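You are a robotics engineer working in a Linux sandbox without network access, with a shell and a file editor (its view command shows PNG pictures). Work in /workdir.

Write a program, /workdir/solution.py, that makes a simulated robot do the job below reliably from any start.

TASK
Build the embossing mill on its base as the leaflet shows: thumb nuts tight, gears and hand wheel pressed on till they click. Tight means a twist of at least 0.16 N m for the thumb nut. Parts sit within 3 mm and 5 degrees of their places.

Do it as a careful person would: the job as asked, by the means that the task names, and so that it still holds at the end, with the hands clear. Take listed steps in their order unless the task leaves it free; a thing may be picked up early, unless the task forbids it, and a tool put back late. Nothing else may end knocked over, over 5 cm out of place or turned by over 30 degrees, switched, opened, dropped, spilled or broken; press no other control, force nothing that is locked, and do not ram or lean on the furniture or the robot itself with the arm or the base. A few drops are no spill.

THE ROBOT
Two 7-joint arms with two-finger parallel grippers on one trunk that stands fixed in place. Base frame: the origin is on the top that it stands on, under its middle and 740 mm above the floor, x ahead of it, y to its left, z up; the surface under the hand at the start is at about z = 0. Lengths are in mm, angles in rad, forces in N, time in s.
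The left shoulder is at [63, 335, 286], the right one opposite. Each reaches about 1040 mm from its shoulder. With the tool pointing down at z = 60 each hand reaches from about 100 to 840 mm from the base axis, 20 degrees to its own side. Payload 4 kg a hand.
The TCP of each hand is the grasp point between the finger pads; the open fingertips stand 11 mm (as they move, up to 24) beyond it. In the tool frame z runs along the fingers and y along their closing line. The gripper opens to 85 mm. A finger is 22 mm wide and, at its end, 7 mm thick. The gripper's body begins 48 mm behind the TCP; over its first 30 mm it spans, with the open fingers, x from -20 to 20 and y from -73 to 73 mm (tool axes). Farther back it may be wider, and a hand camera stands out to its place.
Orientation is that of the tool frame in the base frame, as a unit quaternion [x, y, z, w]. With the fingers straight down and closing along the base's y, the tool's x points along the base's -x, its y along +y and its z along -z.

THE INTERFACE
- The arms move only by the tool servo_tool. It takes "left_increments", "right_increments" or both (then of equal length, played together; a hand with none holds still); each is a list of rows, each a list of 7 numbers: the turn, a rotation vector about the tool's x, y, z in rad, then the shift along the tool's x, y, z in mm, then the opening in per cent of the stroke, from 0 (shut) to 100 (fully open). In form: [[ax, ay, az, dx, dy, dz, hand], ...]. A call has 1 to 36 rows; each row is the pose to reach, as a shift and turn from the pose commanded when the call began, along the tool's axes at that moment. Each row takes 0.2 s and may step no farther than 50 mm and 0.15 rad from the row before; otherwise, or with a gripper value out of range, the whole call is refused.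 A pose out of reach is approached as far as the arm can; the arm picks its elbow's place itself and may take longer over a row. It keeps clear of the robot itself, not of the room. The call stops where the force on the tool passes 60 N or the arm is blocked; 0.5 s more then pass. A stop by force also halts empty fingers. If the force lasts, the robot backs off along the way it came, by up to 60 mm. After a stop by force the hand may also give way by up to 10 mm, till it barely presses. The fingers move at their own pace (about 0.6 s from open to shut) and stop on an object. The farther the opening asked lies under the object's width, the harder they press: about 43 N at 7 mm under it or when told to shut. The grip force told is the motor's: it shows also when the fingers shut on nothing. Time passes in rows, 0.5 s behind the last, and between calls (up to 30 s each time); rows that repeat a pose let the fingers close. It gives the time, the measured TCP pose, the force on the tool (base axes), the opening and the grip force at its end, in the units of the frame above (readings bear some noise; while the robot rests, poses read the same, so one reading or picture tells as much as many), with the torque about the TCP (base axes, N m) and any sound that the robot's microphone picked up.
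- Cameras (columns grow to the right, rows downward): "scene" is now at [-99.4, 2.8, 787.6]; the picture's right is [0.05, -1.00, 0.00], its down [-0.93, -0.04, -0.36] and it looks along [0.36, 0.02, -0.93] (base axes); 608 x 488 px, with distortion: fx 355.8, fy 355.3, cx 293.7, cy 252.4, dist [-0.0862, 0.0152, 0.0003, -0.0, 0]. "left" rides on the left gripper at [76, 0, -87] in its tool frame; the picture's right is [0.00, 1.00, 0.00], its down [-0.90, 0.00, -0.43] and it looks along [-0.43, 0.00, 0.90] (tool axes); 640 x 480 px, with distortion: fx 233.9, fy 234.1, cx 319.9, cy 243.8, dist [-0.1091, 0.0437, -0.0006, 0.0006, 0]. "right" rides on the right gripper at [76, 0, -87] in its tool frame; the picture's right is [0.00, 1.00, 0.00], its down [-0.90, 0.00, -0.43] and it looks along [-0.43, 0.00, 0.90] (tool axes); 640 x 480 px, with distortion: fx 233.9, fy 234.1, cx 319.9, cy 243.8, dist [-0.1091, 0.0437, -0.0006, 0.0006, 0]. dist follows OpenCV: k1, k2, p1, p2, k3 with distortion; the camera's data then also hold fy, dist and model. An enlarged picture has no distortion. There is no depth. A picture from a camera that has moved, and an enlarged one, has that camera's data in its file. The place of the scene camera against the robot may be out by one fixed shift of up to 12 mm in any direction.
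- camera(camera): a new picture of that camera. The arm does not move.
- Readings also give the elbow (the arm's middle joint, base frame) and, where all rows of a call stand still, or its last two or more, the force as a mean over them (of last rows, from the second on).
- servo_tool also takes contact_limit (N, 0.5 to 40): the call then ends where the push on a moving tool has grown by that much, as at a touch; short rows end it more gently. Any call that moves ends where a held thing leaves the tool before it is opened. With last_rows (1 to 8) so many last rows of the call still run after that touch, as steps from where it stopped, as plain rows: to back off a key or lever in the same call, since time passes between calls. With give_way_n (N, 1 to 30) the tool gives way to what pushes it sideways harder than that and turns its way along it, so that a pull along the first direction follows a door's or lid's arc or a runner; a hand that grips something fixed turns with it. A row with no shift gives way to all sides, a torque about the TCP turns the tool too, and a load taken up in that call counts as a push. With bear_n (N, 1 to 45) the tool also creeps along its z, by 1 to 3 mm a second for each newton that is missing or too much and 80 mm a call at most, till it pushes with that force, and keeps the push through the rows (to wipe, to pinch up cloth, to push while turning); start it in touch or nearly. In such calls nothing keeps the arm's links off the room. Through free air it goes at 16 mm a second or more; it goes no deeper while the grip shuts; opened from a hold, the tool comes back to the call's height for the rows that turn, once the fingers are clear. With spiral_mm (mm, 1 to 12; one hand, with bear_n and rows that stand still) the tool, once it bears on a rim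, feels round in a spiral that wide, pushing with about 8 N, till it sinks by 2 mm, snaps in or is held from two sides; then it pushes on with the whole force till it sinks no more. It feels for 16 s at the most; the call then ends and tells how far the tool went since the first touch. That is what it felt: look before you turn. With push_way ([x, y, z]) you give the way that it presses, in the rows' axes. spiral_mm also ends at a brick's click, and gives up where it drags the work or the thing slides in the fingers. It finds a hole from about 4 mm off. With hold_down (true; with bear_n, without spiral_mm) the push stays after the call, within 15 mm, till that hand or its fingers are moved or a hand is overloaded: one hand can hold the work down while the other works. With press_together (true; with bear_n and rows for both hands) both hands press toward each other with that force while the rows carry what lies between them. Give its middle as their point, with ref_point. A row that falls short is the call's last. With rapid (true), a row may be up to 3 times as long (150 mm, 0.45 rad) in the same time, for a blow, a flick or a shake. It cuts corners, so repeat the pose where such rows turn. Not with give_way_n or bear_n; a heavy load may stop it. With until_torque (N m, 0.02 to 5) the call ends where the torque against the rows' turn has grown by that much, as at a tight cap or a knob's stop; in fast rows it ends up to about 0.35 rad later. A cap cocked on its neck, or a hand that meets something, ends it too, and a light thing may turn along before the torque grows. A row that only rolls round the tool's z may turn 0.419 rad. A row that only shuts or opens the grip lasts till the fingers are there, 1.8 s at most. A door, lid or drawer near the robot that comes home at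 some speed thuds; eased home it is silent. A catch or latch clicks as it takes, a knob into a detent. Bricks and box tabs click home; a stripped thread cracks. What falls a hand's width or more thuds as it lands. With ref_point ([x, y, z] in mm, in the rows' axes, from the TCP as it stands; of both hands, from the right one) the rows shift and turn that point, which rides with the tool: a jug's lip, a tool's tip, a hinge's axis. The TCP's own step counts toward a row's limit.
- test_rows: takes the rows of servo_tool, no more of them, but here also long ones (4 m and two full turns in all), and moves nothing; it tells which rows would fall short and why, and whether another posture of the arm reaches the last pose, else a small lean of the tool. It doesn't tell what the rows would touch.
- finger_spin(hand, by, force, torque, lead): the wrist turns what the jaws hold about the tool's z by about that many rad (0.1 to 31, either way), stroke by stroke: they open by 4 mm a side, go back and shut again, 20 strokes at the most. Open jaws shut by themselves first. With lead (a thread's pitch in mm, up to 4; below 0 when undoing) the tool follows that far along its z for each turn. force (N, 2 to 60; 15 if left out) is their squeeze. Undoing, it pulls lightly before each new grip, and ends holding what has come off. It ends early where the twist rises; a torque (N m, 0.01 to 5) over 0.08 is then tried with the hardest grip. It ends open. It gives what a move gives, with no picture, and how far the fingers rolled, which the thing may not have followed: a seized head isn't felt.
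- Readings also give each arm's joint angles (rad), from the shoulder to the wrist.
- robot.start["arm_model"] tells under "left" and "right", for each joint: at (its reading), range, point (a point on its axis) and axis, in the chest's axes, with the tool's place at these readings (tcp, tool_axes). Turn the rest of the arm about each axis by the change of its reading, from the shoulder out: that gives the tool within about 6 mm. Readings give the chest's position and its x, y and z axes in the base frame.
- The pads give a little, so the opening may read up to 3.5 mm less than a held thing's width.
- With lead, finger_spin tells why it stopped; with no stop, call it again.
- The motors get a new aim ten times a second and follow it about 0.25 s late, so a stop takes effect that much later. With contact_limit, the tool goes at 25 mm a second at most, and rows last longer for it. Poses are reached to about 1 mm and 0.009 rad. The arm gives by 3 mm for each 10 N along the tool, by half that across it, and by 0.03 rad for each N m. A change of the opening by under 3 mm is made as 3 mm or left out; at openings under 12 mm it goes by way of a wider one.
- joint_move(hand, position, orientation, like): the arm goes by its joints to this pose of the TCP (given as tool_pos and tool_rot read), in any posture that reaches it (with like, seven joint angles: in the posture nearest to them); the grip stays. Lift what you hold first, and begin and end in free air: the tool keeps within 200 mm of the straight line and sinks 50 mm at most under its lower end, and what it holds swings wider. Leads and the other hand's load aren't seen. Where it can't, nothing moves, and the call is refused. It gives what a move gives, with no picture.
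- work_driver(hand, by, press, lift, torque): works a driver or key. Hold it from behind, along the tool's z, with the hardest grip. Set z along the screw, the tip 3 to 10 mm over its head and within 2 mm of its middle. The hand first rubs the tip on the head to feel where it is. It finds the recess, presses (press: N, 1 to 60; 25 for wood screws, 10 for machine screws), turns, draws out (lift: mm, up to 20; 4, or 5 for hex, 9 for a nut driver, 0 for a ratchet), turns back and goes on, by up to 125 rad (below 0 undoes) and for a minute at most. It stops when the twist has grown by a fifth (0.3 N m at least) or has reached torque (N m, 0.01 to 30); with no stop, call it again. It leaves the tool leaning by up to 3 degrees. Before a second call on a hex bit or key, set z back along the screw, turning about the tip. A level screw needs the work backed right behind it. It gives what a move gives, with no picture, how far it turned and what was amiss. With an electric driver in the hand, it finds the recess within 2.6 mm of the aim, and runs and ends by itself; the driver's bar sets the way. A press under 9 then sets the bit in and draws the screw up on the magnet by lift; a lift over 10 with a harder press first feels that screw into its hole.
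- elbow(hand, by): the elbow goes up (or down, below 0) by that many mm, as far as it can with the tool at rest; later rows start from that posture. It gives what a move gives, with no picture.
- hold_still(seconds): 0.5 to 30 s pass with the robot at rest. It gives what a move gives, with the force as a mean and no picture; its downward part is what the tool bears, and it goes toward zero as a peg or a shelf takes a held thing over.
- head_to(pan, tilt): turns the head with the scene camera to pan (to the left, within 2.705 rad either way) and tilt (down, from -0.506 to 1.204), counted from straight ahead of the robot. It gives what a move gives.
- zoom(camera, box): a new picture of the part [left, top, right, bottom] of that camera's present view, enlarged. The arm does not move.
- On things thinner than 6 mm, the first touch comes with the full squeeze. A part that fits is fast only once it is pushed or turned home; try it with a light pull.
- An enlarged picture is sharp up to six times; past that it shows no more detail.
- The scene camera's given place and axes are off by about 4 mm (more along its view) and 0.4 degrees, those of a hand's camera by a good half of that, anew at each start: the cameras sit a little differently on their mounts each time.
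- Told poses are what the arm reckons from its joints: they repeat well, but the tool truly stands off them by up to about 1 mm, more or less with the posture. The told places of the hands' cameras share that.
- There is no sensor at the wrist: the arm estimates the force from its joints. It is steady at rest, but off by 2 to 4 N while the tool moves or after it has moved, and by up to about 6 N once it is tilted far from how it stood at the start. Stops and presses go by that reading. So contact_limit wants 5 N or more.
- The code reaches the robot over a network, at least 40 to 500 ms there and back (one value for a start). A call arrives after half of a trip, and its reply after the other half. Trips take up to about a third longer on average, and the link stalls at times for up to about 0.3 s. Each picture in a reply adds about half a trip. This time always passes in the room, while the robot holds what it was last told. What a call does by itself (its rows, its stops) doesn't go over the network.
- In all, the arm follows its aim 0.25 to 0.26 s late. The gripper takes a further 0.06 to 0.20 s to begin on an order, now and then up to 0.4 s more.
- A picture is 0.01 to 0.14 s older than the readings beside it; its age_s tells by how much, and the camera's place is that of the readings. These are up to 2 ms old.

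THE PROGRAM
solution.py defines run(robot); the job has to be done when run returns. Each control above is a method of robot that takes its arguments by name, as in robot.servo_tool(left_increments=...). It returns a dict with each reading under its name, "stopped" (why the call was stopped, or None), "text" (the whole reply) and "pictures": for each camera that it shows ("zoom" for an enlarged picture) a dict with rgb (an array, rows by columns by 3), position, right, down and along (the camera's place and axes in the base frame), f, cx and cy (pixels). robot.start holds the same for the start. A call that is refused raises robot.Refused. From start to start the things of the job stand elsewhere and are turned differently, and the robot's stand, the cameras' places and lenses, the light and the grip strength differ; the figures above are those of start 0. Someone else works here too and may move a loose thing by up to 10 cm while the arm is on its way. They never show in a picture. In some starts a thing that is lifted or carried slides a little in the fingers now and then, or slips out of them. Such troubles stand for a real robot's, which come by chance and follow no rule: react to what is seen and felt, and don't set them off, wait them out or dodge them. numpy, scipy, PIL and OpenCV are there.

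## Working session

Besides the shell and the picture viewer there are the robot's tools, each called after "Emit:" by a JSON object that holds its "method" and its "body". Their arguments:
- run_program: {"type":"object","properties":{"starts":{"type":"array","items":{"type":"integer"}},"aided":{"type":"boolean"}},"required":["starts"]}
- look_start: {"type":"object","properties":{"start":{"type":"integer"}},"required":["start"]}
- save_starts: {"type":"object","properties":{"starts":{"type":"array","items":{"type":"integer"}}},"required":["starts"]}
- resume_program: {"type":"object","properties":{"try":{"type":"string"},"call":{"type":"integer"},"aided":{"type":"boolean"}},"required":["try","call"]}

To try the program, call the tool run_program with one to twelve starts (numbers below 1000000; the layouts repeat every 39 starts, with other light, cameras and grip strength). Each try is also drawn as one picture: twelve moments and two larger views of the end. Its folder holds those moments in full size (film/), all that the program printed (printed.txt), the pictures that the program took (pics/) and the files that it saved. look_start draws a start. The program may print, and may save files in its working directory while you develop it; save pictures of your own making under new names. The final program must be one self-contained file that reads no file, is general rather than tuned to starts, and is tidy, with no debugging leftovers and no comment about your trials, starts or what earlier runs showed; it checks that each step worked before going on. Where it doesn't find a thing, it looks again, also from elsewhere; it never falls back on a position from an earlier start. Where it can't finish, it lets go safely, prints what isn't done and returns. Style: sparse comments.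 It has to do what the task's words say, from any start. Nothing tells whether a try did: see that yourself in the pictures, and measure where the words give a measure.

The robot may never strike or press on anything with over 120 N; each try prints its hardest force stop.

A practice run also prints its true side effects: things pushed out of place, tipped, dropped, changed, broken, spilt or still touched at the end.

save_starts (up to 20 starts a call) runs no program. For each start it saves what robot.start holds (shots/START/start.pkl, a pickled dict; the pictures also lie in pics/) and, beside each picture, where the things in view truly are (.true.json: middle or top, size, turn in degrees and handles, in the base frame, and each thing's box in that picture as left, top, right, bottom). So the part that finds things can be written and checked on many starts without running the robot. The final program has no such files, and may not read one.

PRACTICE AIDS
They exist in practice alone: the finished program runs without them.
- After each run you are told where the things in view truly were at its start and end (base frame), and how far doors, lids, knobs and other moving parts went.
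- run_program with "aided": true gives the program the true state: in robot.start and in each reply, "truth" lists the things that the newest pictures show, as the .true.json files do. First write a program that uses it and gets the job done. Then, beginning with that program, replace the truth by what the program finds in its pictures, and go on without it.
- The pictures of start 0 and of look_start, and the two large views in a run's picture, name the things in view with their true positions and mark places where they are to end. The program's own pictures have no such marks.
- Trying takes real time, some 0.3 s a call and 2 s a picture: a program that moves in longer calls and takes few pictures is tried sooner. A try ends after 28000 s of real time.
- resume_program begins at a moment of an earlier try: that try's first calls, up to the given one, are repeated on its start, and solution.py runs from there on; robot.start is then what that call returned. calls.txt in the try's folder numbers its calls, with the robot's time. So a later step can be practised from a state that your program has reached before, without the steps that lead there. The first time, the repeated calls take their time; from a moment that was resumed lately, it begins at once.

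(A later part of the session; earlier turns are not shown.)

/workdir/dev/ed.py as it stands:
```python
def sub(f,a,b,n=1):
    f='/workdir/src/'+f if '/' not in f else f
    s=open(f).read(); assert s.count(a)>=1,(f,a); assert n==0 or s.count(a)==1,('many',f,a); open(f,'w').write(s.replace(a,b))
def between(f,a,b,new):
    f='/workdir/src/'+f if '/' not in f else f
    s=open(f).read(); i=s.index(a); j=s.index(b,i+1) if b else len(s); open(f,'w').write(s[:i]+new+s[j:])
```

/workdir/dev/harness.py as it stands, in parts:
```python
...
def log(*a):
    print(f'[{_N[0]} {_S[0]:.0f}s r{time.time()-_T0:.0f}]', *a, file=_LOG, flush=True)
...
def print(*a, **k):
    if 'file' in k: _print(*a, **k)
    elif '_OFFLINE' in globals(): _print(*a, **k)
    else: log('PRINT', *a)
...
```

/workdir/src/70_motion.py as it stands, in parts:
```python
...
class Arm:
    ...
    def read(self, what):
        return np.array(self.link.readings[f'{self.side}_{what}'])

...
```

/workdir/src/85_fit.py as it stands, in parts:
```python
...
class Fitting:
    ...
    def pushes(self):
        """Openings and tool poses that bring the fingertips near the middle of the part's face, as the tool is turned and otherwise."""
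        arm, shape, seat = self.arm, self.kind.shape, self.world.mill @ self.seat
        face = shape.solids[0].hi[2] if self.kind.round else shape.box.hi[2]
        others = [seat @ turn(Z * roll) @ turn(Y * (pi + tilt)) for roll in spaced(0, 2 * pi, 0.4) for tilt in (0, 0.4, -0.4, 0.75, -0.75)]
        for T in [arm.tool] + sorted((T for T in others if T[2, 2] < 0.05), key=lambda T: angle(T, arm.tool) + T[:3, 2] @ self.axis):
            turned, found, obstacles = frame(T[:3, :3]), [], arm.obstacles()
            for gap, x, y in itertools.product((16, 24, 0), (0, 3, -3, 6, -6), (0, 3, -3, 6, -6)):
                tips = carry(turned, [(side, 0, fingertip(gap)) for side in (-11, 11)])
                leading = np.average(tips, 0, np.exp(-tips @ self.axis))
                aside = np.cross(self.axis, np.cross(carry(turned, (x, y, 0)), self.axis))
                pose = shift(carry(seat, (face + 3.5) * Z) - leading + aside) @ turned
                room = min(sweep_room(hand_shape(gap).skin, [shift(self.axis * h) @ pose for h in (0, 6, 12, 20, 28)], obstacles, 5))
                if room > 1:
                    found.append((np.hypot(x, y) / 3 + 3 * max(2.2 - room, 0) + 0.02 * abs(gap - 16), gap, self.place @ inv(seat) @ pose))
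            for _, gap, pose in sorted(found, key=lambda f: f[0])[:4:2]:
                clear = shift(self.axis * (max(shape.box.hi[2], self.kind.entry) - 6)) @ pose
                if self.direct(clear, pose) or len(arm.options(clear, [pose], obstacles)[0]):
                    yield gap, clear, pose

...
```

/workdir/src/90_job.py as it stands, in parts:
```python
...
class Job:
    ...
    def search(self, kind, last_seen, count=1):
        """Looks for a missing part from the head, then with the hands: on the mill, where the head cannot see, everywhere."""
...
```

View /workdir/runs/036_start84/film.png

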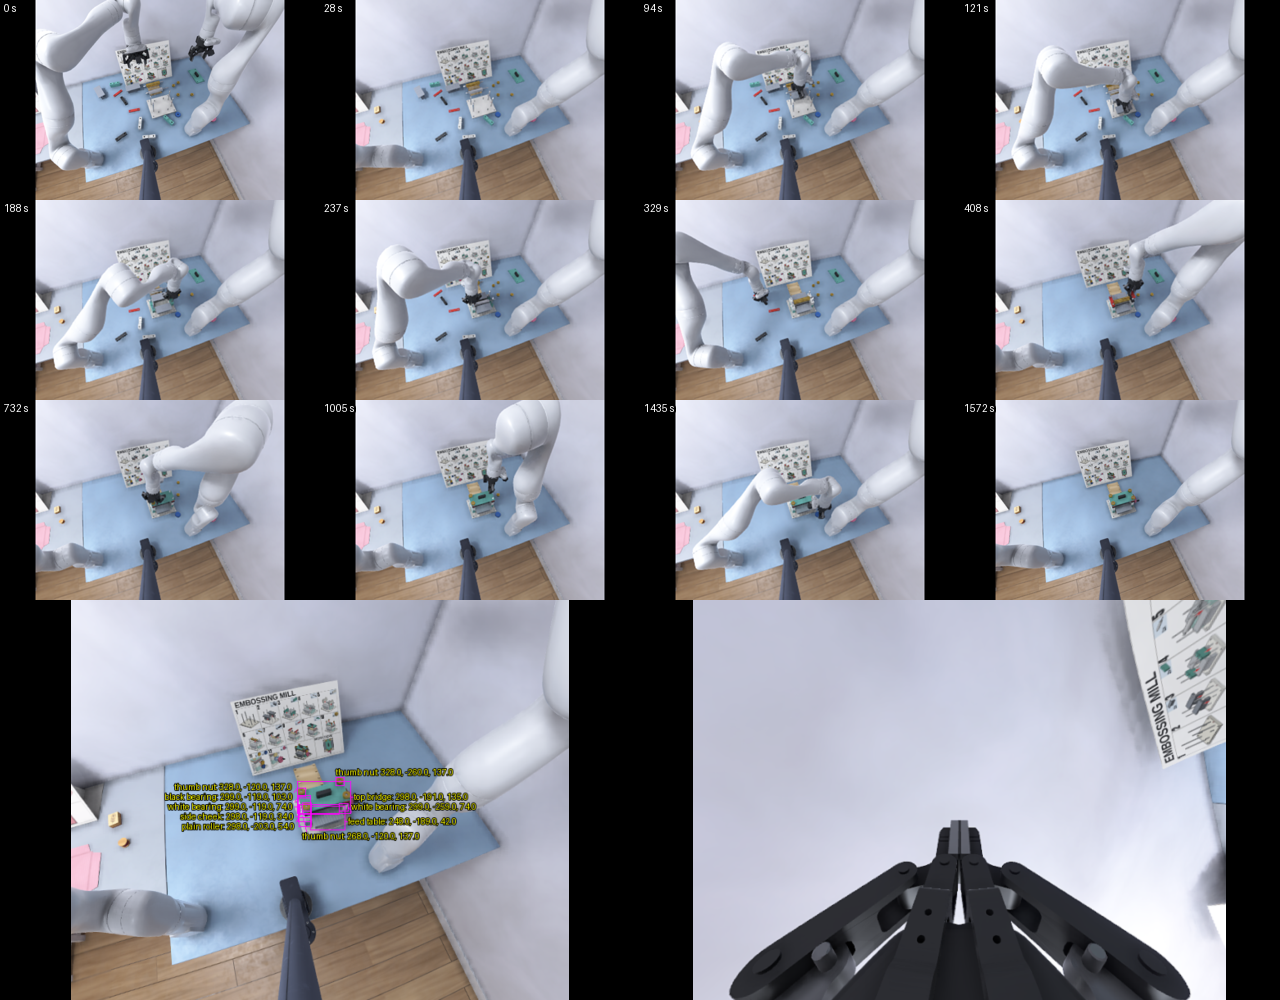

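```bash
cd /workdir && for r in runs/03[03-6]_start*; do python3 - "$r" <<'E'
import sys,re
t=open(sys.argv[1]+'/log.txt').read()
out=[]
for part in re.split(r'===== ',t)[1:]:
    n=int(part.split()[0])
    if n>=18:
        pushes=part.count('] push (')
        sn=[re.search(r"bear_n': (\d+)",l).group(1) if 'bear_n' in l else 'x' for l in part.split('\n') if 'HEARD snap' in l or 'HEARD click' in l]
        out.append(f'{n}:{pushes}p{sn}')
print(sys.argv[1][5:],' '.join(out).replace("'",""))
E
done; grep -n "WHEEL\b\|WHEEL =" src/30_parts.py | head; sed -n '/^WHEEL/,/^$/p' src/30_parts.py
```

```text
030_start42 
030_start47 18:1p[45] 19:1p[35] 20:1p[45]
030_start51 18:1p[24] 19:1p[35] 20:1p[35]
030_start52 18:1p[35] 19:1p[24] 20:1p[45]
030_start53 
030_start54 18:1p[24] 19:1p[24] 20:1p[24]
030_start55 
030_start57 18:1p[35] 19:1p[35] 20:2p[35]
030_start58 
030_start59 18:1p[35] 19:1p[24] 20:2p[24]
030_start69 
030_start72 18:1p[24] 19:1p[35] 20:1p[35]
033_start42 18:1p[35] 19:1p[24] 20:1p[35]
033_start55 18:1p[24] 19:1p[35] 20:1p[45]
033_start60 18:1p[24] 19:1p[35] 20:2p[35]
033_start61 18:1p[35] 19:1p[35] 20:1p[24]
033_start62 18:1p[35] 19:1p[35] 20:1p[24]
033_start63 18:6p[]
033_start64 18:10p[]
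033_start65 
033_start66 18:1p[35] 19:1p[35] 20:1p[35]
033_start67 18:1p[35] 19:1p[35] 20:1p[24]
033_start68 18:0p[] 19:1p[35] 20:1p[24]
033_start70 18:1p[35] 19:1p[45] 20:2p[35]
034_start53 18:1p[45] 19:1p[35] 20:1p[35]
034_start61 18:1p[35] 19:1p[35] 20:1p[24]
034_start63 18:1p[35] 19:1p[35] 20:1p[35]
034_start64 18:1p[24] 19:1p[35] 20:2p[24]
034_start68 
034_start69 
034_start71 18:1p[35] 19:1p[35] 20:1p[35]
034_start73 18:1p[35] 19:1p[35] 20:1p[35]
034_start74 18:1p[24] 19:1p[35] 20:1p[35]
034_start75 18:1p[24] 19:1p[45] 20:1p[24]
034_start76 18:1p[24] 19:1p[24] 20:1p[24]
034_start77 18:1p[35] 19:1p[35] 20:1p[35]
035_start78 18:1p[24] 19:1p[35] 20:1p[24]
035_start79 18:1p[35] 19:1p[24] 20:1p[24]
035_start80 18:1p[35] 19:1p[35] 20:1p[35]
035_start82 18:1p[35] 19:1p[35] 20:1p[24]
035_start83 18:1p[24] 19:1p[35] 20:1p[45]
035_start84 18:0p[]
035_start85 18:1p[35] 19:1p[24] 20:2p[24]
035_start87 18:1p[45] 19:1p[35] 20:2p[35]
035_start88 18:1p[24] 19:1p[35] 20:1p[24]
035_start89 18:1p[35] 19:1p[45] 20:1p[35]
035_start95 18:1p[24] 19:1p[24] 20:1p[35]
035_start97 18:1p[35] 19:1p[35] 20:1p[24]
036_start84 18:1p[24] 19:1p[24] 20:2p[24]
151:WHEEL = Kind('hand wheel', 'pink', Shape([rod(28, (4, 18)), rod(9, (0, 4)), rod(3.7, (18, 24), 19, edged=False, painted=False),
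172:    (WHEEL, [on_shaft(-95, LOWER_AXIS)]),
WHEEL = Kind('hand wheel', 'pink', Shape([rod(28, (4, 18)), rod(9, (0, 4)), rod(3.7, (18, 24), 19, edged=False, painted=False),
                                          rod(6.8, (24, 40), 19, painted=False)], [rod(4.9, (0, 18))]),
             disc_pinches(28, (4, 18), 3), rolls(Z, 24), [Y * pi / 2, Y * (pi + 0.5)], span=2 * pi, entry=18, trim='black')
```

```bash
cd /workdir && cat src/30_parts.py
```

```text
# ---------------------------------------------------------------- the kit
# Mill frame: origin under the middle of the base, x along the feed, y along the rollers, the gears at -y.

PLATE, POST_TOP, PEG_TOP, LOWER_AXIS, UPPER_AXIS, TOOTH = 14.0, 144.0, 34.0, 54.0, 94.0, 2 * pi / 22
THREAD, PITCH, TWIST, CRADLE_HEIGHT = 8.0, 1.25, 0.24, 6.0
POSTS = [(x, y) for y in (70, -70) for x in (30, -30)]
TRIANGLE = np.array([[0, -94, PLATE], [8, -85, PLATE], [-8, -85, PLATE]])
HALF_TURN = [np.eye(4), turn(Z * pi)]


def rolls(axis, n):
    return [turn(axis * 2 * pi * k / n) for k in range(n)]


class Pinch:
    """Two opposite faces, or lines, that the pads can take: their middle, closing axis, width and extent."""

    def __init__(self, middle, axis, width, half, pose=np.eye(4)):
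        grid = np.stack(np.meshgrid(*[spaced(-h, h, 1.5) for h in half]), -1).reshape(-1, 3)
        self.points, self.axis, self.width = carry(pose, grid + middle), pose[:3, :3] @ axis, width


def box_pinches(solid):
    return [Pinch(solid.mid, axis, 2 * solid.half @ axis, solid.half * (1 - axis)) for axis in np.eye(3) if solid.half @ axis < 36]


def disc_pinches(radius, z, flat, collar=0.0):
    across = [Pinch(Z * np.mean(z), Y, 2 * radius, (flat, 0, np.ptp(z) / 2), T) for T in rolls(Z, 24)[:12]]
    return across + [Pinch(Z * (np.mean(z) - collar / 2), Z, np.ptp(z) + collar, (0.7 * radius, 0.7 * radius, 0))]


class Kind:
    """A sort of part. twins: turns that leave it as good on its seat; rests: how it can lie: the usual way,
    a quarter turn from it, the others; span: the turn after which it looks the same lying the usual way;
    entry: its way out of the seat until it is free; drop: how far above the seat it may be let go;
    bare: how far the fingertips should stay above its underside; levels: the heights it lies at, the usual one first."""

    def __init__(self, name, colour, shape, pinches=(), twins=HALF_TURN, rests=(), span=pi, entry=0.0, drop=0.0, trim='steel',
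                 lookalikes=HALF_TURN[:1], bare=1.5, levels=(0,), mark=None):
        self.name, self.colour, self.trim, self.shape, self.pinches = name, colour, trim, shape, pinches
        self.twins, self.span, self.entry, self.drop, self.lookalikes, self.bare = twins, span, entry, drop, lookalikes, bare
        self.round, self.detail, self.levels, self.mark, self.rests = len(twins) > 20, shape, levels, mark, []
        for vector in [0 * Z, *rests]:
            T = turn(vector) @ shift(-shape.mid)
            self.rests.append(shift(0, 0, -carry(T, shape.corners)[:, 2].min()) @ T)

    def rest_of(self, pose):
        return int(np.argmax([max((rest @ T)[2, :3] @ pose[2, :3] for T in self.twins) for rest in self.rests]))

    def righted(self, pose):
        """A roller looks the same however it is rolled, so its pose is told with z upward."""
        return pose @ turn(Y * np.arctan2(pose[2, 0], pose[2, 2])) if self.shape.solids[0].axis == 1 else pose

    def laid(self, rest):
        """The poses in this rest that differ by more than a turn about the vertical."""
        return list({tuple(np.round((self.rests[rest] @ T)[2, :3], 2) + 0): self.rests[rest] @ T for T in self.twins}.values())

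    def height(self, pose):
        return max(carry(pose, s.corners())[:, 2].max() for s in self.shape.solids if s.painted)


class Groove:
    """What tells a bar's top from its other faces."""
    axis = Z

    def __init__(self, body, cuts, lips):
        self.shape = Shape([Solid(*zip(body.lo, body.hi), edged=False)], cuts, lips)
        self.mistakes = np.array([shift(body.mid) @ T @ shift(-body.mid) for T in rolls(X, 4 if np.ptp(body.half[1:]) < 3 else 2)])

    def shown(self, view, pose):
        """Above zero where its edges show, below where they are missing."""
        *_, clear, offset, scale = find_edges(view, self.shape, pose, 1.5)
        sideways = norm(np.cross(pose[:3, 0], unit(pose[:3, 3] - view.eye)))
        return (np.sqrt(clear) * np.exp(-(offset / max(scale, 1.3)) ** 2) - 0.52).sum() * min(sideways / 0.5, scale / 2, 1) ** 2


class Stub:
    """What tells a roller's ends apart."""
    axis, mistakes = Y, np.array(HALF_TURN)

    def __init__(self, end):
        self.end, self.body, self.stubless = end, Shape([axle(16.3, 59)]), Shape([axle(16.3, 59), axle(6, 83)])

    def shown(self, view, pose):
        """Above zero where its place has the journal's colour, below where it has that of the background."""
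        eye, along, colours = carry(inv(pose), view.eye), spaced(85, self.end + 1, 1.5), []
        for ys, offsets, rest in ((along, (-2, 0, 2), self.stubless), (along, (-12, -9, 9, 12), self.stubless), (range(67, 82), (-3, 0, 3), self.body)):
            points = (np.outer(ys, -Y)[:, None] + np.outer(offsets, unit(np.cross(Y, eye)))).reshape(-1, 3)
            points = carry(pose, points[~rest.hides(1.5 * points - 0.5 * eye, eye, 0.5)])
            points = points[view.shows(points)]
            if len(points) < 4:
                return 0.0
            colours.append(np.median(shades(view.sample(view.project(points)[None])[0]), 0) / (0.5, 0.04, 0.04))
        stub, beside, journal = colours
        return norm(stub - beside) - norm(stub - journal)


def bar(name, colour, height, grooves, flips, **more):
    body = Solid(42, 10, (0, height))
    cuts = [rod(4.7, (0, height), x) for x in (-30, 30)] + [axle(6.3, 10, z) for z in grooves]
    lips = [segment((x, -10, z), (x, 10, z), 2, 1.5) for x in (-6.3, 6.3) for z in grooves]
    twins = HALF_TURN + [shift(0, 0, height) @ turn(X * pi) @ T for T in HALF_TURN if flips]
    rests = [Y * pi / 2, X * pi / 2] + [X * pi] * (not flips)
    return Kind(name, colour, Shape([body], cuts, lips), box_pinches(body), twins, rests, mark=None if flips else Groove(body, cuts[2:], lips), **more)


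def roller(name, colour, end, **more):
    ends = [axle(6, (59, 83), painted=False), axle(6, (-83, -59), painted=False), axle(4.5, (-end, -83), painted=False)]
    leans = [turn(Y * a) for a in (0, 0.17, -0.17, 0.34, -0.34)]
    pinches = [Pinch(0 * X, X, 31.2, (0, 45, 0), T) for T in leans]
    return Kind(name, colour, Shape([axle(16.3, 59)] + ends), pinches, leans, span=2 * pi, lookalikes=HALF_TURN,
                levels=(CRADLE_HEIGHT - 0.6, -0.6), mark=Stub(end), **more)


def gear(name, colour, entry):
    angles = (np.arange(22)[:, None] * TOOTH + [-0.09, -0.035, 0.035, 0.09]).ravel()
    rim = np.tile([18, 21.5, 21.5, 18], 22)[:, None] * np.c_[np.cos(angles), np.sin(angles), 0 * angles]
    shape = Shape([rod(21.3, (0, 12), edged=False)], [rod(4.9, (0, 12))], [polygon(rim + Z * z, 2) for z in (0, 12)])
    return Kind(name, colour, shape, disc_pinches(20.2, (0, 12), 4.5), rolls(Z, 22), [X * pi / 2], TOOTH, entry, lookalikes=rolls(Z, 44)[:2])


def base_shape():
    solids = [Solid(79.6, 94.6, (0, PLATE))]
    for x, y in POSTS:
        a, b = np.sign([x, y])
        solids += [rod(4, (PLATE, POST_TOP - 2), x, y, painted=False), rod(2.9, (POST_TOP - 2, POST_TOP), x, y, painted=False),
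                   rod(4, (PLATE, PEG_TOP - 3), 50 * a, 36 * b, painted=False), rod(5, (PLATE, 16), 68 * a, 83 * b, painted=False)]
    return Shape(solids, step=3)


TABLE_TOP, TABLE_FOOT, HANDLE = Solid(27, 57, (48, 55)), Solid(14, 48, (0, 24)), Solid(8, 25, (8, 32), painted=False)
BASE = Kind('base', 'plate', base_shape())
LEAFLET = Shape([Solid((-8, 25), 211, (0, 297), edged=False), Solid((25, 110), 150, (50, 200), edged=False)])
FEED_TABLE = Kind('feed table', 'grey', Shape([TABLE_TOP, Solid(6, 48, (24, 48)), TABLE_FOOT], step=3),
                  [box_pinches(TABLE_TOP)[0], box_pinches(TABLE_FOOT)[0], Pinch(27.5 * Z, Z, 55, (14, 28, 0))],
                  rests=[X * np.arctan(48 / 9), Y * np.arctan(48 / 13), X * pi], entry=PEG_TOP - PLATE, drop=2)
FEED_TABLE.detail = Shape([TABLE_TOP], lines=[segment((-22, y, 55), (22, y, 55), 7) for y in range(-50, 51, 10)], step=2.5)
CHEEK = bar('side cheek', 'green', 40, [40], False, entry=POST_TOP - PLATE, drop=8)
WHITE_BEARING = bar('white bearing', 'white', 40, [0, 40], True, entry=POST_TOP - 54, drop=4)
BLACK_BEARING = bar('black bearing', 'black', 18, [0], False, entry=POST_TOP - 94, drop=12)
PAD = bar('pressure pad', 'red', 8, [], True, entry=POST_TOP - 112, drop=4)
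PLAIN_ROLLER = roller('plain roller', 'steel', 113, entry=22, drop=22)
PATTERNED_ROLLER = roller('patterned roller', 'brass', 95, entry=16, drop=3)
BRIDGE = Kind('top bridge', 'green', Shape([Solid(42, 82, (0, 8)), HANDLE], [rod(4.7, (0, 8), x, y) for x, y in POSTS], step=3),
              box_pinches(HANDLE)[:1], entry=POST_TOP - 120, drop=2, trim='black')
NUT = Kind('thumb nut', 'brass', Shape([rod(12.8, (6, 18)), rod(8.2, (0, 6))], [rod(4.35, (0, 18))]),
           disc_pinches(12.8, (6, 18), 2, 6), rolls(Z, 24), [X * pi / 2, X * pi], span=0.01, entry=POST_TOP - 128, bare=4.5)
YELLOW_GEAR, BLUE_GEAR = gear('yellow gear', 'yellow', 12), gear('blue gear', 'blue', 30)
WHEEL = Kind('hand wheel', 'pink', Shape([rod(28, (4, 18)), rod(9, (0, 4)), rod(3.7, (18, 24), 19, edged=False, painted=False),
                                          rod(6.8, (24, 40), 19, painted=False)], [rod(4.9, (0, 18))]),
             disc_pinches(28, (4, 18), 3), rolls(Z, 24), [Y * pi / 2, Y * (pi + 0.5)], span=2 * pi, entry=18, trim='black')


def on_shaft(y, z):
    return shift(0, y, z) @ turn(X * pi / 2)


STEPS = [
    (FEED_TABLE, [shift(x, 0, PLATE) for x in (50, -50)]),
    (CHEEK, [shift(0, y, PLATE) for y in (70, -70)]),
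    (PLAIN_ROLLER, [shift(0, 0, LOWER_AXIS)]),
    (WHITE_BEARING, [shift(0, y, 54) for y in (70, -70)]),
    (PATTERNED_ROLLER, [shift(0, 0, UPPER_AXIS)]),
    (BLACK_BEARING, [shift(0, y, 94) for y in (70, -70)]),
    (PAD, [shift(0, y, 112) for y in (70, -70)]),
    (BRIDGE, [shift(0, 0, 120)]),
    (NUT, [shift(x, y, 128) for x, y in POSTS]),
    (YELLOW_GEAR, [on_shaft(-83, UPPER_AXIS) @ turn(Z * TOOTH / 2)]),
    (BLUE_GEAR, [on_shaft(-83, LOWER_AXIS)]),
    (WHEEL, [on_shaft(-95, LOWER_AXIS)]),
]
CRADLE = Shape([Solid(54, 52, (0, CRADLE_HEIGHT), edged=False)] +
               [Solid((x - 4, x + 4), (y - 6, y + 6), (0, 9), edged=False) for x in (-52, -20, 20, 52) for y in (-40, 40)])
```

```bash
cd /workdir && for r in runs/03[03-6]_start*; do python3 - "$r" <<'E'
import sys,re
t=open(sys.argv[1]+'/log.txt').read()
for part in re.split(r'===== ',t)[1:]:
    n=int(part.split()[0])
    if n==20 and '] push (' in part:
        out=[]
        a=[l for l in part.split('\n') if '] advance' in l][-1]
        for seg in part[part.index(a):].split('] push (')[:-1]:
            l=[l for l in seg.split('\n') if "'bear_n': 24" in l and 'servo_tool' in l]
            if not l: out.append('?'); continue
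            l=l[0]
            way=re.search(r"push_way': array\(\[(.*?)\]",l).group(1).replace(' ','')
            pos=re.search(r"\} (\[.*?\]) gap ([\d.]+)",l)
            out.append(f"{'OK ' if 'snap' in seg else 'NO '} gap {pos.group(2)} way {way} z {pos.group(1).split()[-1]}")
        print(sys.argv[1][5:],' | '.join(out))
E
done
```

```text
030_start47 OK  gap 0.0 way -0.71,-0.01,0.7 z 64.2]
030_start51 OK  gap 24.4 way 0.35,-0.01,0.94 z 50.6]
030_start52 OK  gap 24.4 way -0.81,0.,0.59 z 67.6]
030_start54 OK  gap 0.0 way 0.35,0.,0.94 z 60.5]
030_start57 NO  gap 0.0 way 0.34,0.,0.94 z 51.4] | OK  gap 24.5 way 0.34,0.,0.94 z 49.4]
030_start59 NO  gap 0.0 way 0.34,0.,0.94 z 50.8] | OK  gap 0.0 way 0.34,0.01,0.94 z 55.0]
030_start72 OK  gap 23.9 way -0.61,0.,0.8 z 60.8]
033_start42 OK  gap 0.0 way 0.6,-0.,0.8 z 53.8]
033_start55 OK  gap 0.0 way 0.71,0.01,0.71 z 64.1]
033_start60 NO  gap 0.0 way 0.36,-0.01,0.93 z 49.2] | OK  gap 0.0 way 0.36,0.,0.93 z 51.3]
033_start61 OK  gap 16.3 way 0.34,-0.,0.94 z 51.7]
033_start62 OK  gap 24.1 way 0.59,-0.01,0.81 z 53.8]
033_start66 OK  gap 0.0 way 0.34,0.01,0.94 z 56.6]
033_start67 OK  gap 24.8 way 0.39,0.,0.92 z 50.8]
033_start68 OK  gap 24.0 way -0.73,-0.,0.69 z 64.2]
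033_start70 NO  gap 0.0 way 0.49,-0.01,0.87 z 52.4] | OK  gap 0.0 way 0.49,-0.01,0.87 z 50.1]
034_start53 OK  gap 0.0 way 0.35,-0.,0.94 z 50.1]
034_start61 OK  gap 16.3 way 0.34,-0.01,0.94 z 51.6]
034_start63 OK  gap 16.8 way 0.34,-0.,0.94 z 51.8]
034_start64 NO  gap 0.0 way -0.8,0.01,0.61 z 68.5] | OK  gap 0.0 way -0.79,0.01,0.61 z 66.2]
034_start71 OK  gap 24.8 way 0.34,-0.,0.94 z 56.9]
034_start73 OK  gap 16.7 way 0.49,-0.01,0.87 z 52.8]
034_start74 OK  gap 24.5 way 0.34,0.,0.94 z 49.2]
034_start75 OK  gap 24.8 way 0.6,-0.01,0.8 z 58.6]
034_start76 OK  gap 24.8 way 0.34,-0.,0.94 z 53.8]
034_start77 OK  gap 0.0 way 0.35,-0.01,0.94 z 48.8]
035_start78 OK  gap 24.5 way 0.34,-0.01,0.94 z 51.9]
035_start79 OK  gap 0.0 way 0.49,-0.,0.87 z 59.7]
035_start80 OK  gap 0.0 way 0.34,0.01,0.94 z 48.4]
035_start82 OK  gap 24.4 way 0.61,-0.,0.79 z 56.1]
035_start83 OK  gap 0.0 way 0.34,0.01,0.94 z 56.7]
035_start85 NO  gap 0.0 way 0.33,0.,0.94 z 50.1] | OK  gap 0.0 way 0.34,-0.01,0.94 z 47.5]
035_start87 NO  gap 0.0 way 0.49,0.01,0.87 z 51.3] | OK  gap 0.0 way 0.49,0.,0.87 z 51.2]
035_start88 OK  gap 0.0 way 0.34,-0.01,0.94 z 54.5]
035_start89 OK  gap 0.0 way 0.6,-0.,0.8 z 59.0]
035_start95 OK  gap 25.0 way 0.35,0.01,0.94 z 48.6]
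035_start97 OK  gap 22.0 way 0.61,0.,0.79 z 52.8]
036_start84 NO  gap 0.0 way 0.34,0.,0.94 z 51.7] | OK  gap 0.0 way 0.34,-0.,0.94 z 48.1]
```

```bash
cd /workdir && cat > /tmp/e.py <<'E'
exec(open('/workdir/dev/ed.py').read())
sub('85_fit.py','''                if room > 1:
                    found.append((np.hypot(x, y) / 3 + 3 * max(2.2 - room, 0) + 0.02 * abs(gap - 16), gap, self.place @ inv(seat) @ pose))
''','''                on_shaft_end = self.kind.round * max(6 - np.hypot(x, max(gap / 2 - abs(y), 0)), 0)
                if room > 1:
                    cost = np.hypot(x, y) / 3 + 0.4 * on_shaft_end + 3 * max(2.2 - room, 0) + 0.02 * abs(gap - 16)
                    found.append((cost, gap, self.place @ inv(seat) @ pose))
''')
E
python3 /tmp/e.py; dev/l 035_start82 343 362 200; dev/l 035_start85 335 352 200; cat dev/sl.py
```

```text
343 sv right 28 {} [283.4, -140.7, 111.7] gap 56.0 F [-0.2, 0.8, -0.3]  
344 update 2 [('blue gear', 282.8, -139.0, 6.3, 22, 'r0t0', 1.75)]
344 choose ('blue gear', 'right', 3.24, 'grasp', ([ 0.89, -3.33, 25.65, -137.67, 105.63, 12. ]), 'tilt', 10, 'open', 56.4, 'rel', 0.0, ([ 0., -83., 54.])) (1.1s)
345 sv right 2 {} [284.8, -142.7, 41.7] gap 56.0 F [-0.1, 0.8, 0.0]  
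346 sv right 1 {'cl': 9} [285.5, -141.5, 25.0] gap 56.0 F [-1.0, 0.7, 0.2]  
347 sv right 1 {'cl': 40} [285.5, -141.5, 25.2] gap 38.0 F [-0.9, 0.8, 0.5]  
348 sight_load 0.95 moved [ 0.22 -0.55 -1.78] [ 0.14 -0.1 0.92] at [ 0.18 -0.44 18.17]
349 sv right 35 {} [298.3, -143.9, 57.7] gap 38.0 F [-1.6, 0.2, 0.6]  
350 sight_load 0.47 moved [-7.83 0.73 8.39] [-0.44 -5.2 -2.65] at [-7.64 0.29 26.56]
351 sight_seat (([ 1.68, -1.16, 0.26, 0.02, -0.03, 0.04]), 'part', ([ -1.07, -7.92, 40.6 , -5.37, -0.97, -13.69])) (8.8s)
352 sv right 4 {} [297.3, -139.7, 62.0] gap 38.0 F [-0.7, 1.1, 0.5]  
353 sv right 10 {'cl': 8} [297.4, -126.5, 62.3] gap 38.0 F [-1.3, -1.1, 0.2]  STOP stopped in row 7 (right hand): CONTACT
354 sv right 3 {'bear_n': 9, 'push_way': ([0.08, 0. , 1. ]), 'spiral_mm': 3} [297.6, -125.4, 59.0] gap 38.0 F [1.1, -7.0, 0.8]  
354 pressed 1.1 moment [-0.19 0.13 0.22]
355 sv right 6 {'cl': 8} [296.6, -125.3, 59.1] gap 38.0 F [0.2, -0.9, 0.2]  STOP stopped in row 2 (right hand): CONTACT
356 sv right 3 {'bear_n': 9, 'push_way': ([0.08, 0.01, 1. ]), 'spiral_mm': 3} [297.9, -96.4, 56.2] gap 38.0 F [-0.9, -1.4, -0.8]  STOP stopped in row 3 (right hand): it sank and bears again, or is hel
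356 pressed 28.9 moment [-0.08 -0.04 0.18]
356 advance (True, (0, 5, 4, 8), 'part', ([ 0.59, -6.16, -7.97, -0.01, 0.17, 0.23])) (349.6s)
357 sv right 1 {'cl': 40} [297.9, -96.4, 56.1] gap 45.2 F [-0.7, 0.2, -0.8]  
358 sv right 3 {} [297.9, -152.6, 56.3] gap 45.2 F [-0.7, 0.5, 0.4]  
359 sv right 1 {} [305.5, -136.3, 54.6] gap 44.8 F [-1.8, -0.9, 0.2]  
360 sv right 1 {'cl': 40} [305.8, -135.9, 54.5] gap 24.0 F [-2.2, -0.5, 0.3]  
361 sv right 6 {'cl': 7} [305.1, -111.2, 53.7] gap 24.0 F [-1.8, 0.3, 0.9]  
362 sv right 3 {'bear_n': 24, 'push_way': ([0.08, 0. , 1. ])} [305.0, -106.4, 53.7] gap 24.8 F [-4.4, -22.0, 3.8]  
362 pressed 4.8 moment [-0.07 -0.09 0.5 ]
335 sv right 15 {} [240.0, -415.6, 112.4] gap 57.1 F [-0.3, -0.4, 0.8]  
336 update 3 [('yellow gear', 239.8, -415.9, 6.5, 17, 'r0t0', 1.64)]
336 choose ('yellow gear', 'right', 3.65, 'grasp', ([ 0.52, -0.9 , 26.47, -145.61, 84.07, 25.58]), 'tilt', 20, 'open', 56.4, 'rel', 0.0, ([ 0., -83., 94.])) (1.4s)
337 sv right 2 {} [240.6, -416.8, 42.2] gap 57.1 F [-0.5, -0.1, 0.3]  
338 sv right 1 {'cl': 9} [242.0, -416.2, 27.0] gap 57.1 F [-0.6, 1.8, 0.6]  
339 sv right 1 {'cl': 40} [241.9, -416.2, 26.9] gap 38.9 F [-1.1, 1.2, 0.9]  
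340 sight_load 0.97 moved [-0.28 -1.05 -0.1 ] [0.05 0.12 0.63] at [ 5.67 -0.95 19.52]
341 sv right 23 {} [297.3, -328.4, 94.3] gap 38.9 F [1.2, 0.5, 1.3]  
342 sight_load 0.49 moved [ 0.7 -0.45 -0.91] [-2.75 0.93 -7.28] at [ 6.37 -1.39 18.6 ]
343 sight_seat (([ 0.45, -0.21, 0.06, 0.03, 0.25, 0.02]), 'part', ([-0.72, 1.38, 30.25, 0.53, -1.19, -8.67])) (7.4s)
344 sv right 4 {} [298.8, -315.4, 93.9] gap 38.9 F [0.6, -0.3, 2.9]  
345 sv right 6 {'cl': 8} [299.3, -308.5, 93.6] gap 38.9 F [1.2, -1.0, 2.0]  STOP stopped in row 5 (right hand): CONTACT
346 sv right 3 {'bear_n': 9, 'push_way': ([0.36, 0.01, 0.93]), 'spiral_mm': 3} [299.2, -298.0, 94.6] gap 38.9 F [0.4, 0.4, 1.6]  STOP stopped in row 3 (right hand): it sank and bears again, or is held
346 pressed 10.5 moment [0.03 0.16 0.08]
346 advance (True, (0, 5, 4, 8), 'part', ([ 0.51, 0.85, -0.13, -0.24, 0.1 , 0.47])) (57.4s)
347 sv right 1 {'cl': 40} [299.2, -298.0, 94.6] gap 45.6 F [0.4, 1.1, 1.3]  
348 sv right 2 {} [298.8, -328.2, 94.9] gap 45.6 F [1.8, -0.2, 1.9]  
349 sv right 1 {} [296.4, -320.4, 93.5] gap 45.6 F [2.0, 0.3, 2.4]  
350 sv right 1 {'cl': 40} [296.8, -320.7, 92.5] gap 15.6 F [1.4, 0.3, 2.3]  
351 sv right 2 {'cl': 7} [296.6, -312.5, 92.1] gap 15.6 F [1.2, -0.9, 1.7]  
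352 sv right 3 {'bear_n': 24, 'push_way': ([0.37, 0.01, 0.93])} [297.4, -309.0, 92.9] gap 16.3 F [-3.6, -22.6, 5.0]  
352 pressed 3.5 moment [-0.05 0.03 0.01]
# replay sight_load on saved zooms: dev/sl.py RUN[:n,n..] ...
exec(open('/workdir/dev/load.py').read())
import re
KINDS={k.name:k for k,_ in STEPS}
def cases(run,only=None):
    d=sorted(glob.glob('/workdir/runs/'+run+('' if '_' in run else '*')))[-1]; ck='prepared'; plan=None
    for l in open(d+'/log.txt'):
        m=re.search(r'CKPT (\w+)',l)
        if m: ck=m[1]
        m=re.search(r"choose \('([a-z ]+)', '(\w+)'.*?'grasp', array\((\[.*?\])\)",l)
        if m: plan=m[1],m[2],np.array(eval(m[3]))
        if '] sight_load' in l:
            n=int(l[1:].split()[0])
            if only and n not in only: continue
            job=restore(f'{d}/{ck}.ck'); arm=[a for a in job.arms if a.side==plan[1]][0]; p=zpic(d,n); job.link.readings.update(p['readings'])
            kind=KINDS[plan[0]]; g=shift(plan[2][:3])@turn(np.radians(plan[2][3:])); arm.held=inv(g); arm.load=Thing(kind,arm.tool@arm.held)
            yield d,n,job,arm,p,l
if __name__=='__main__':
    ims=[]
    for a in sys.argv[1:]:
        run,_,ns=a.partition(':')
        for d,n,job,arm,p,l in cases(run,ns and [int(x) for x in ns.split(',')]):
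            V=[]
            def view(points=None,blockers=(),carrier=None): V.append(View(p,arm.camera.correction,blockers)); return V[-1]
            arm.camera.view=view; _N[0]=n; t=time.time(); r=arm.sight_load()
            im=draw(V[0],[arm.load.body],1); cv2.putText(im,f'{run} {n} {r:.2f} {time.time()-t:.1f}s',(5,22),0,.7,(0,0,255),2); ims.append(im)
    cv2.imwrite('/workdir/view/a.jpg',mont(ims[:9],3),[1,90])
```

```bash
cd /workdir && OMP_NUM_THREADS=1 python3 dev/sl.py 035_start82:348,350 035_start85:340,342 034_start63:391; grep -h sight_load runs/03[345]_start*/log.txt | awk '{s=$5; if (s<0.66) print}' | wc -l;  grep -h sight_load runs/03[345]_start*/log.txt | wc -l; grep sight_load runs/03[345]_start*/log.txt | awk '{s=$5; if (s<0.62) print}' | cut -c1-150 | sed 's/  */ /g'
```

```text
[348 0s r0] sight_load 0.94 moved [ 0.21 -0.55 -1.79] [ 0.15 -0.1   0.92] at [ 0.19 -0.44 18.17]
[350 0s r1] sight_load 0.91 moved [-1.2   1.83 -1.83] [ -2.82   0.05 -15.3 ] at [-1.22  1.94 18.13]
[340 0s r1] sight_load 0.97 moved [-0.27 -1.05 -0.11] [0.05 0.12 0.63] at [ 5.67 -0.94 19.51]
[342 0s r1] sight_load 0.92 moved [-0.23  1.22  0.25] [0.16 0.25 0.74] at [ 5.72  1.32 19.87]
[391 0s r1] sight_load 0.89 moved [-0.73  1.73 -0.28] [-0.19 -0.04 -0.43] at [ 5.3   1.85 19.32]
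132
1457
runs/033_start42/log.txt:[154 407s r1022] sight_load 0.59 moved [-0.01 -0.26 0.21] [0. 0.08 0.03] at [ 0.87 -1.18 17.03]
runs/033_start42/log.txt:[202 526s r1237] sight_load 0.61 moved [-0.2 0.3 0.34] [0.01 0.71 0.12] at [-0.2 0.3 14.04]
runs/033_start55/log.txt:[253 640s r1535] sight_load 0.58 moved [-0.52 0.49 -0.58] [ 0.01 -0.62 0.35] at [-0.52 0.49 13.14]
runs/033_start60/log.txt:[39 109s r328] sight_load 0.6 moved [-0.17 0.04 0.4 ] [-0.01 0.22 -0.26] at [-0.16 0.04 28.54]
runs/033_start60/log.txt:[72 197s r550] sight_load 0.43 moved [-0.73 -0.28 2.73] [ 0.15 -0.05 0. ] at [-6.73 -0.28 21.32]
runs/033_start60/log.txt:[74 205s r574] sight_load 0.43 moved [ 3.45 -0.34 5.81] [ 0.01 17.41 0.22] at [-3.27 -0.62 27.13]
runs/033_start60/log.txt:[77 210s r591] sight_load 0.47 moved [-6.21 -1.92 4.65] [ 0.88 -18.5 0.4 ] at [-9.49 -2.54 31.79]
runs/033_start60/log.txt:[80 217s r606] sight_load 0.53 moved [-0.31 -0.52 -0.02] [0.27 0.51 0.15] at [-9.8 -3.07 31.76]
runs/033_start60/log.txt:[243 573s r1323] sight_load 0.55 moved [ 0.78 -0.12 -1.98] [ 0. -2.64 -0.03] at [ 0.78 -0.12 15.72]
runs/033_start61/log.txt:[154 381s r1026] sight_load 0.57 moved [-1.98 0.56 0.6 ] [-0.02 -0.13 0.27] at [-1.98 0.56 18.3 ]
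runs/033_start61/log.txt:[202 470s r1156] sight_load 0.58 moved [-0.73 -0.63 -0.33] [ 0.01 -1.25 0.32] at [-0.73 -0.63 13.38]
runs/033_start61/log.txt:[288 644s r1453] sight_load 0.61 moved [1.37 0.36 0.85] [ 0.21 -0.07 0.06] at [-2.26 0.96 24.53]
runs/033_start63/log.txt:[102 214s r586] sight_load 0.61 moved [-0. 0. -2.31] [-0. 0.52 -0.03] at [-0. -0.01 15.4 ]
runs/033_start63/log.txt:[104 222s r615] sight_load 0.58 moved [-0.58 0.02 0.78] [ 0. -0.21 0.16] at [-0.58 0.01 16.18]
runs/033_start63/log.txt:[183 363s r955] sight_load 0.55 moved [-0.14 -0.17 -0.7 ] [-0. 0.51 -0.19] at [-0.14 -0.17 13.01]
runs/033_start64/log.txt:[128 331s r904] sight_load -0.0 moved [0. 0. 0.] [-0. 0. -0.] at [ 6. -0. 15.47]
runs/033_start64/log.txt:[149 387s r1039] sight_load -0.0 moved [0. 0. 0.] [-0. 0. 0.] at [ 6. 0. 15.41]
runs/033_start64/log.txt:[169 440s r1125] sight_load -0.0 moved [0. 0. 0.] [0. 0. 0.] at [ 6. -0. 15.38]
runs/033_start64/log.txt:[326 748s r1614] sight_load 0.6 moved [ 0.35 -0.7 -1.76] [-0.01 -0.31 -0.32] at [ 0.35 -0.7 12.13]
runs/033_start66/log.txt:[120 316s r826] sight_load 0.61 moved [ 1.11 -0.53 1.04] [ 0.02 -1.84 -0.02] at [ 0.95 0.16 20.6 ]
runs/033_start66/log.txt:[165 398s r990] sight_load 0.57 moved [ 3.96 0.14 -3.24] [ 0. -1.95 -0.26] at [ 3.96 0.14 14.47]
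runs/033_start70/log.txt:[104 273s r647] sight_load 0.56 moved [-3.3 0.61 2.07] [-0.03 0.17 0.15] at [-3.3 0.61 23.27]
runs/033_start70/log.txt:[106 281s r680] sight_load 0.61 moved [0.03 0.29 0.41] [-0.01 0.14 0.02] at [-3.27 0.9 23.68]
runs/033_start70/log.txt:[152 401s r908] sight_load 0.54 moved [ 0.84 0.89 -2.72] [-0.01 -0.26 0.22] at [ 0.84 0.89 14.98]
runs/034_start53/log.txt:[147 330s r725] sight_load 0.61 moved [0.38 0.5 0.51] [ 0.01 0.72 -0.05] at [ 0.38 0.5 14.21]
runs/034_start61/log.txt:[173 384s r949] sight_load 0.54 moved [-1.54 0.64 0.83] [-0. 0.28 0.21] at [-1.54 0.64 18.53]
runs/034_start61/log.txt:[175 392s r969] sight_load 0.61 moved [ 0.61 -0.42 1.46] [ 0.02 -1.71 -0.16] at [-0.94 0.22 19.99]
runs/034_start61/log.txt:[221 481s r1165] sight_load 0.57 moved [-0.08 0.56 0.28] [ 0. 0.87 -0.08] at [-0.08 0.56 13.98]
runs/034_start63/log.txt:[391 1410s r2792] sight_load 0.49 moved [-2.94 1.02 4.41] [-1.2 -6.8 -3.81] at [ 3.15 0.33 24.41]
runs/034_start68/log.txt:[89 226s r465] sight_load 0.59 moved [-1.29 -1.12 -1.75] [ 0.05 -0.63 0.09] at [-7.29 -1.12 15.42]
runs/034_start68/log.txt:[92 237s r488] sight_load 0.46 moved [ 2.1 -0.31 -0.57] [0.15 0.56 0.07] at [-5.19 -1.43 14.84]
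runs/034_start69/log.txt:[190 409s r910] sight_load 0.61 moved [1.04 0.38 0.57] [-0.01 -0.74 0.18] at [ 1.04 0.38 14.28]
runs/034_start71/log.txt:[161 402s r892] sight_load 0.61 moved [ 0.32 -0.36 2.74] [ 0.01 -2.38 -0.08] at [ 0.3 0.03 22.5 ]
runs/034_start71/log.txt:[206 481s r1059] sight_load 0.61 moved [ 1.81 -0.13 -4.66] [ 0. 1.09 -0.04] at [ 1.81 -0.13 13.04]
runs/034_start71/log.txt:[557 2014s r3515] sight_load 0.11 moved [0. 0. 0.] [-0. -0. -0.] at [ 0.12 0. 19.98]
runs/034_start73/log.txt:[218 483s r1153] sight_load 0.56 moved [-2.38 -0.18 0.54] [-0. 0.02 0.07] at [-2.38 -0.18 14.24]
runs/034_start76/log.txt:[258 533s r1251] sight_load 0.58 moved [0.17 0.73 0.93] [-0.01 -1.13 -0.01] at [ 0.17 0.73 14.65]
runs/034_start76/log.txt:[476 1627s r3148] sight_load 0.47 moved [-0.13 -0.4 -3.74] [2.38 2.9 5.84] at [ 4.75 1.03 15.86]
runs/034_start77/log.txt:[222 458s r1089] sight_load 0.61 moved [ 0.45 0.69 -1.08] [ 0. -0.12 0.03] at [ 0.45 0.69 12.62]
runs/035_start78/log.txt:[113 264s r614] sight_load 0.6 moved [-2.72 -0.81 0.96] [0.02 0.78 0.1 ] at [-2.72 -0.84 22.16]
runs/035_start78/log.txt:[115 271s r632] sight_load 0.59 moved [-0.19 0.34 3.01] [-0.02 -2.33 0.06] at [-2.91 -0.5 25.17]
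runs/035_start78/log.txt:[169 391s r887] sight_load 0.52 moved [ 2.98 -0.02 -3.28] [ 0. -2.21 -0.01] at [ 2.98 -0.02 14.42]
runs/035_start78/log.txt:[255 573s r1355] sight_load 0.59 moved [-1.59 0.82 -0.07] [-0.4 -0.19 0.13] at [-3.83 -0.62 22.49]
runs/035_start79/log.txt:[100 234s r502] sight_load 0.61 moved [ 0.62 -0.18 -1.08] [0. 0.93 0.02] at [ 0.62 -0.21 20.12]
runs/035_start80/log.txt:[104 233s r543] sight_load 0.61 moved [ 0.49 -0.8 0.95] [ 0. 0.54 -0.07] at [ 0.49 -0.83 22.15]
runs/035_start80/log.txt:[172 350s r795] sight_load 0.58 moved [ 1.88 -0.67 -2.3 ] [ 0.01 -1.62 -0.12] at [ 1.88 -0.67 15.4 ]
runs/035_start82/log.txt:[350 1405s r2629] sight_load 0.47 moved [-7.83 0.73 8.39] [-0.44 -5.2 -2.65] at [-7.64 0.29 26.56]
runs/035_start83/log.txt:[148 279s r596] sight_load 0.6 moved [-0.75 -0.75 2.83] [ 0.01 -3.95 0.24] at [-0.75 -0.75 16.54]
runs/035_start83/log.txt:[150 285s r619] sight_load 0.6 moved [ 1.33 0.22 -2.72] [ 0.01 2.99 -0.25] at [ 0.58 -0.53 13.82]
runs/035_start85/log.txt:[150 296s r610] sight_load 0.57 moved [ 1.7 -0.82 -5.38] [-0.01 1.12 0.06] at [ 1.7 -0.82 12.32]
runs/035_start85/log.txt:[342 1387s r2667] sight_load 0.49 moved [ 0.7 -0.45 -0.91] [-2.75 0.93 -7.28] at [ 6.37 -1.39 18.6 ]
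runs/035_start87/log.txt:[98 186s r415] sight_load 0.6 moved [ 0.64 0.72 -1.41] [0.01 0.76 0.25] at [ 0.64 0.71 16.3 ]
runs/035_start87/log.txt:[100 192s r437] sight_load 0.6 moved [-0.22 -0.21 0.67] [ 0. -0.29 -0.07] at [ 0.42 0.49 16.97]
runs/035_start87/log.txt:[144 265s r577] sight_load 0.51 moved [-0.56 0.29 2.06] [-0.01 -2.46 0.38] at [-0.56 0.29 15.77]
runs/035_start87/log.txt:[286 486s r1124] sight_load 0.6 moved [0.92 1.06 3.12] [-0.11 -0.04 0.08] at [ 1.62 0.45 26.25]
runs/035_start88/log.txt:[132 328s r741] sight_load 0.58 moved [-1.63 -0.82 -0.52] [ 0. -0.77 0.01] at [-7.38 -0.59 22.7 ]
runs/035_start88/log.txt:[227 495s r1088] sight_load 0.6 moved [-0.1 -0.14 2.06] [ 0. -1.85 -0.1 ] at [-1.22 0.29 15.81]
runs/035_start89/log.txt:[102 258s r579] sight_load 0.57 moved [ 0.12 -0.39 -2.79] [ 0. 1.33 -0.11] at [ 0.12 -0.42 18.5 ]
runs/035_start89/log.txt:[150 365s r796] sight_load 0.57 moved [ 0.77 -0.46 0.64] [-0.01 -0.72 -0.01] at [ 0.77 -0.46 14.34]
runs/035_start89/log.txt:[263 600s r1316] sight_load 0.61 moved [ 0.1 -0.32 0.93] [ 0.03 1.89 -0.13] at [ 0.09 -0.32 21.65]
runs/035_start89/log.txt:[265 606s r1336] sight_load 0.61 moved [-0.28 -0.44 -1.55] [-0.19 -1.86 -0.05] at [-0.19 -0.77 20.11]
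runs/035_start95/log.txt:[123 292s r616] sight_load 0.61 moved [-0.24 0.86 -1.21] [-0.01 0.45 -0.08] at [-0.24 0.85 16.51]
runs/035_start95/log.txt:[215 464s r978] sight_load 0.6 moved [ 0.82 0.24 -0.31] [ 0. 0.76 -0.07] at [ 0.82 0.24 13.39]
runs/035_start95/log.txt:[217 471s r995] sight_load 0.58 moved [0.37 0.04 2.11] [-0. -1.99 0.04] at [ 1.19 0.28 15.51]
runs/035_start97/log.txt:[230 443s r943] sight_load 0.58 moved [-0.33 0.82 -0.51] [0.02 1.36 0.17] at [-0.33 0.82 13.21]
runs/035_start97/log.txt:[427 1345s r2517] sight_load 0.51 moved [ 0.89 -0.48 -2.37] [ 0. -0.35 -0.02] at [ 3.96 -0.48 13.76]
```

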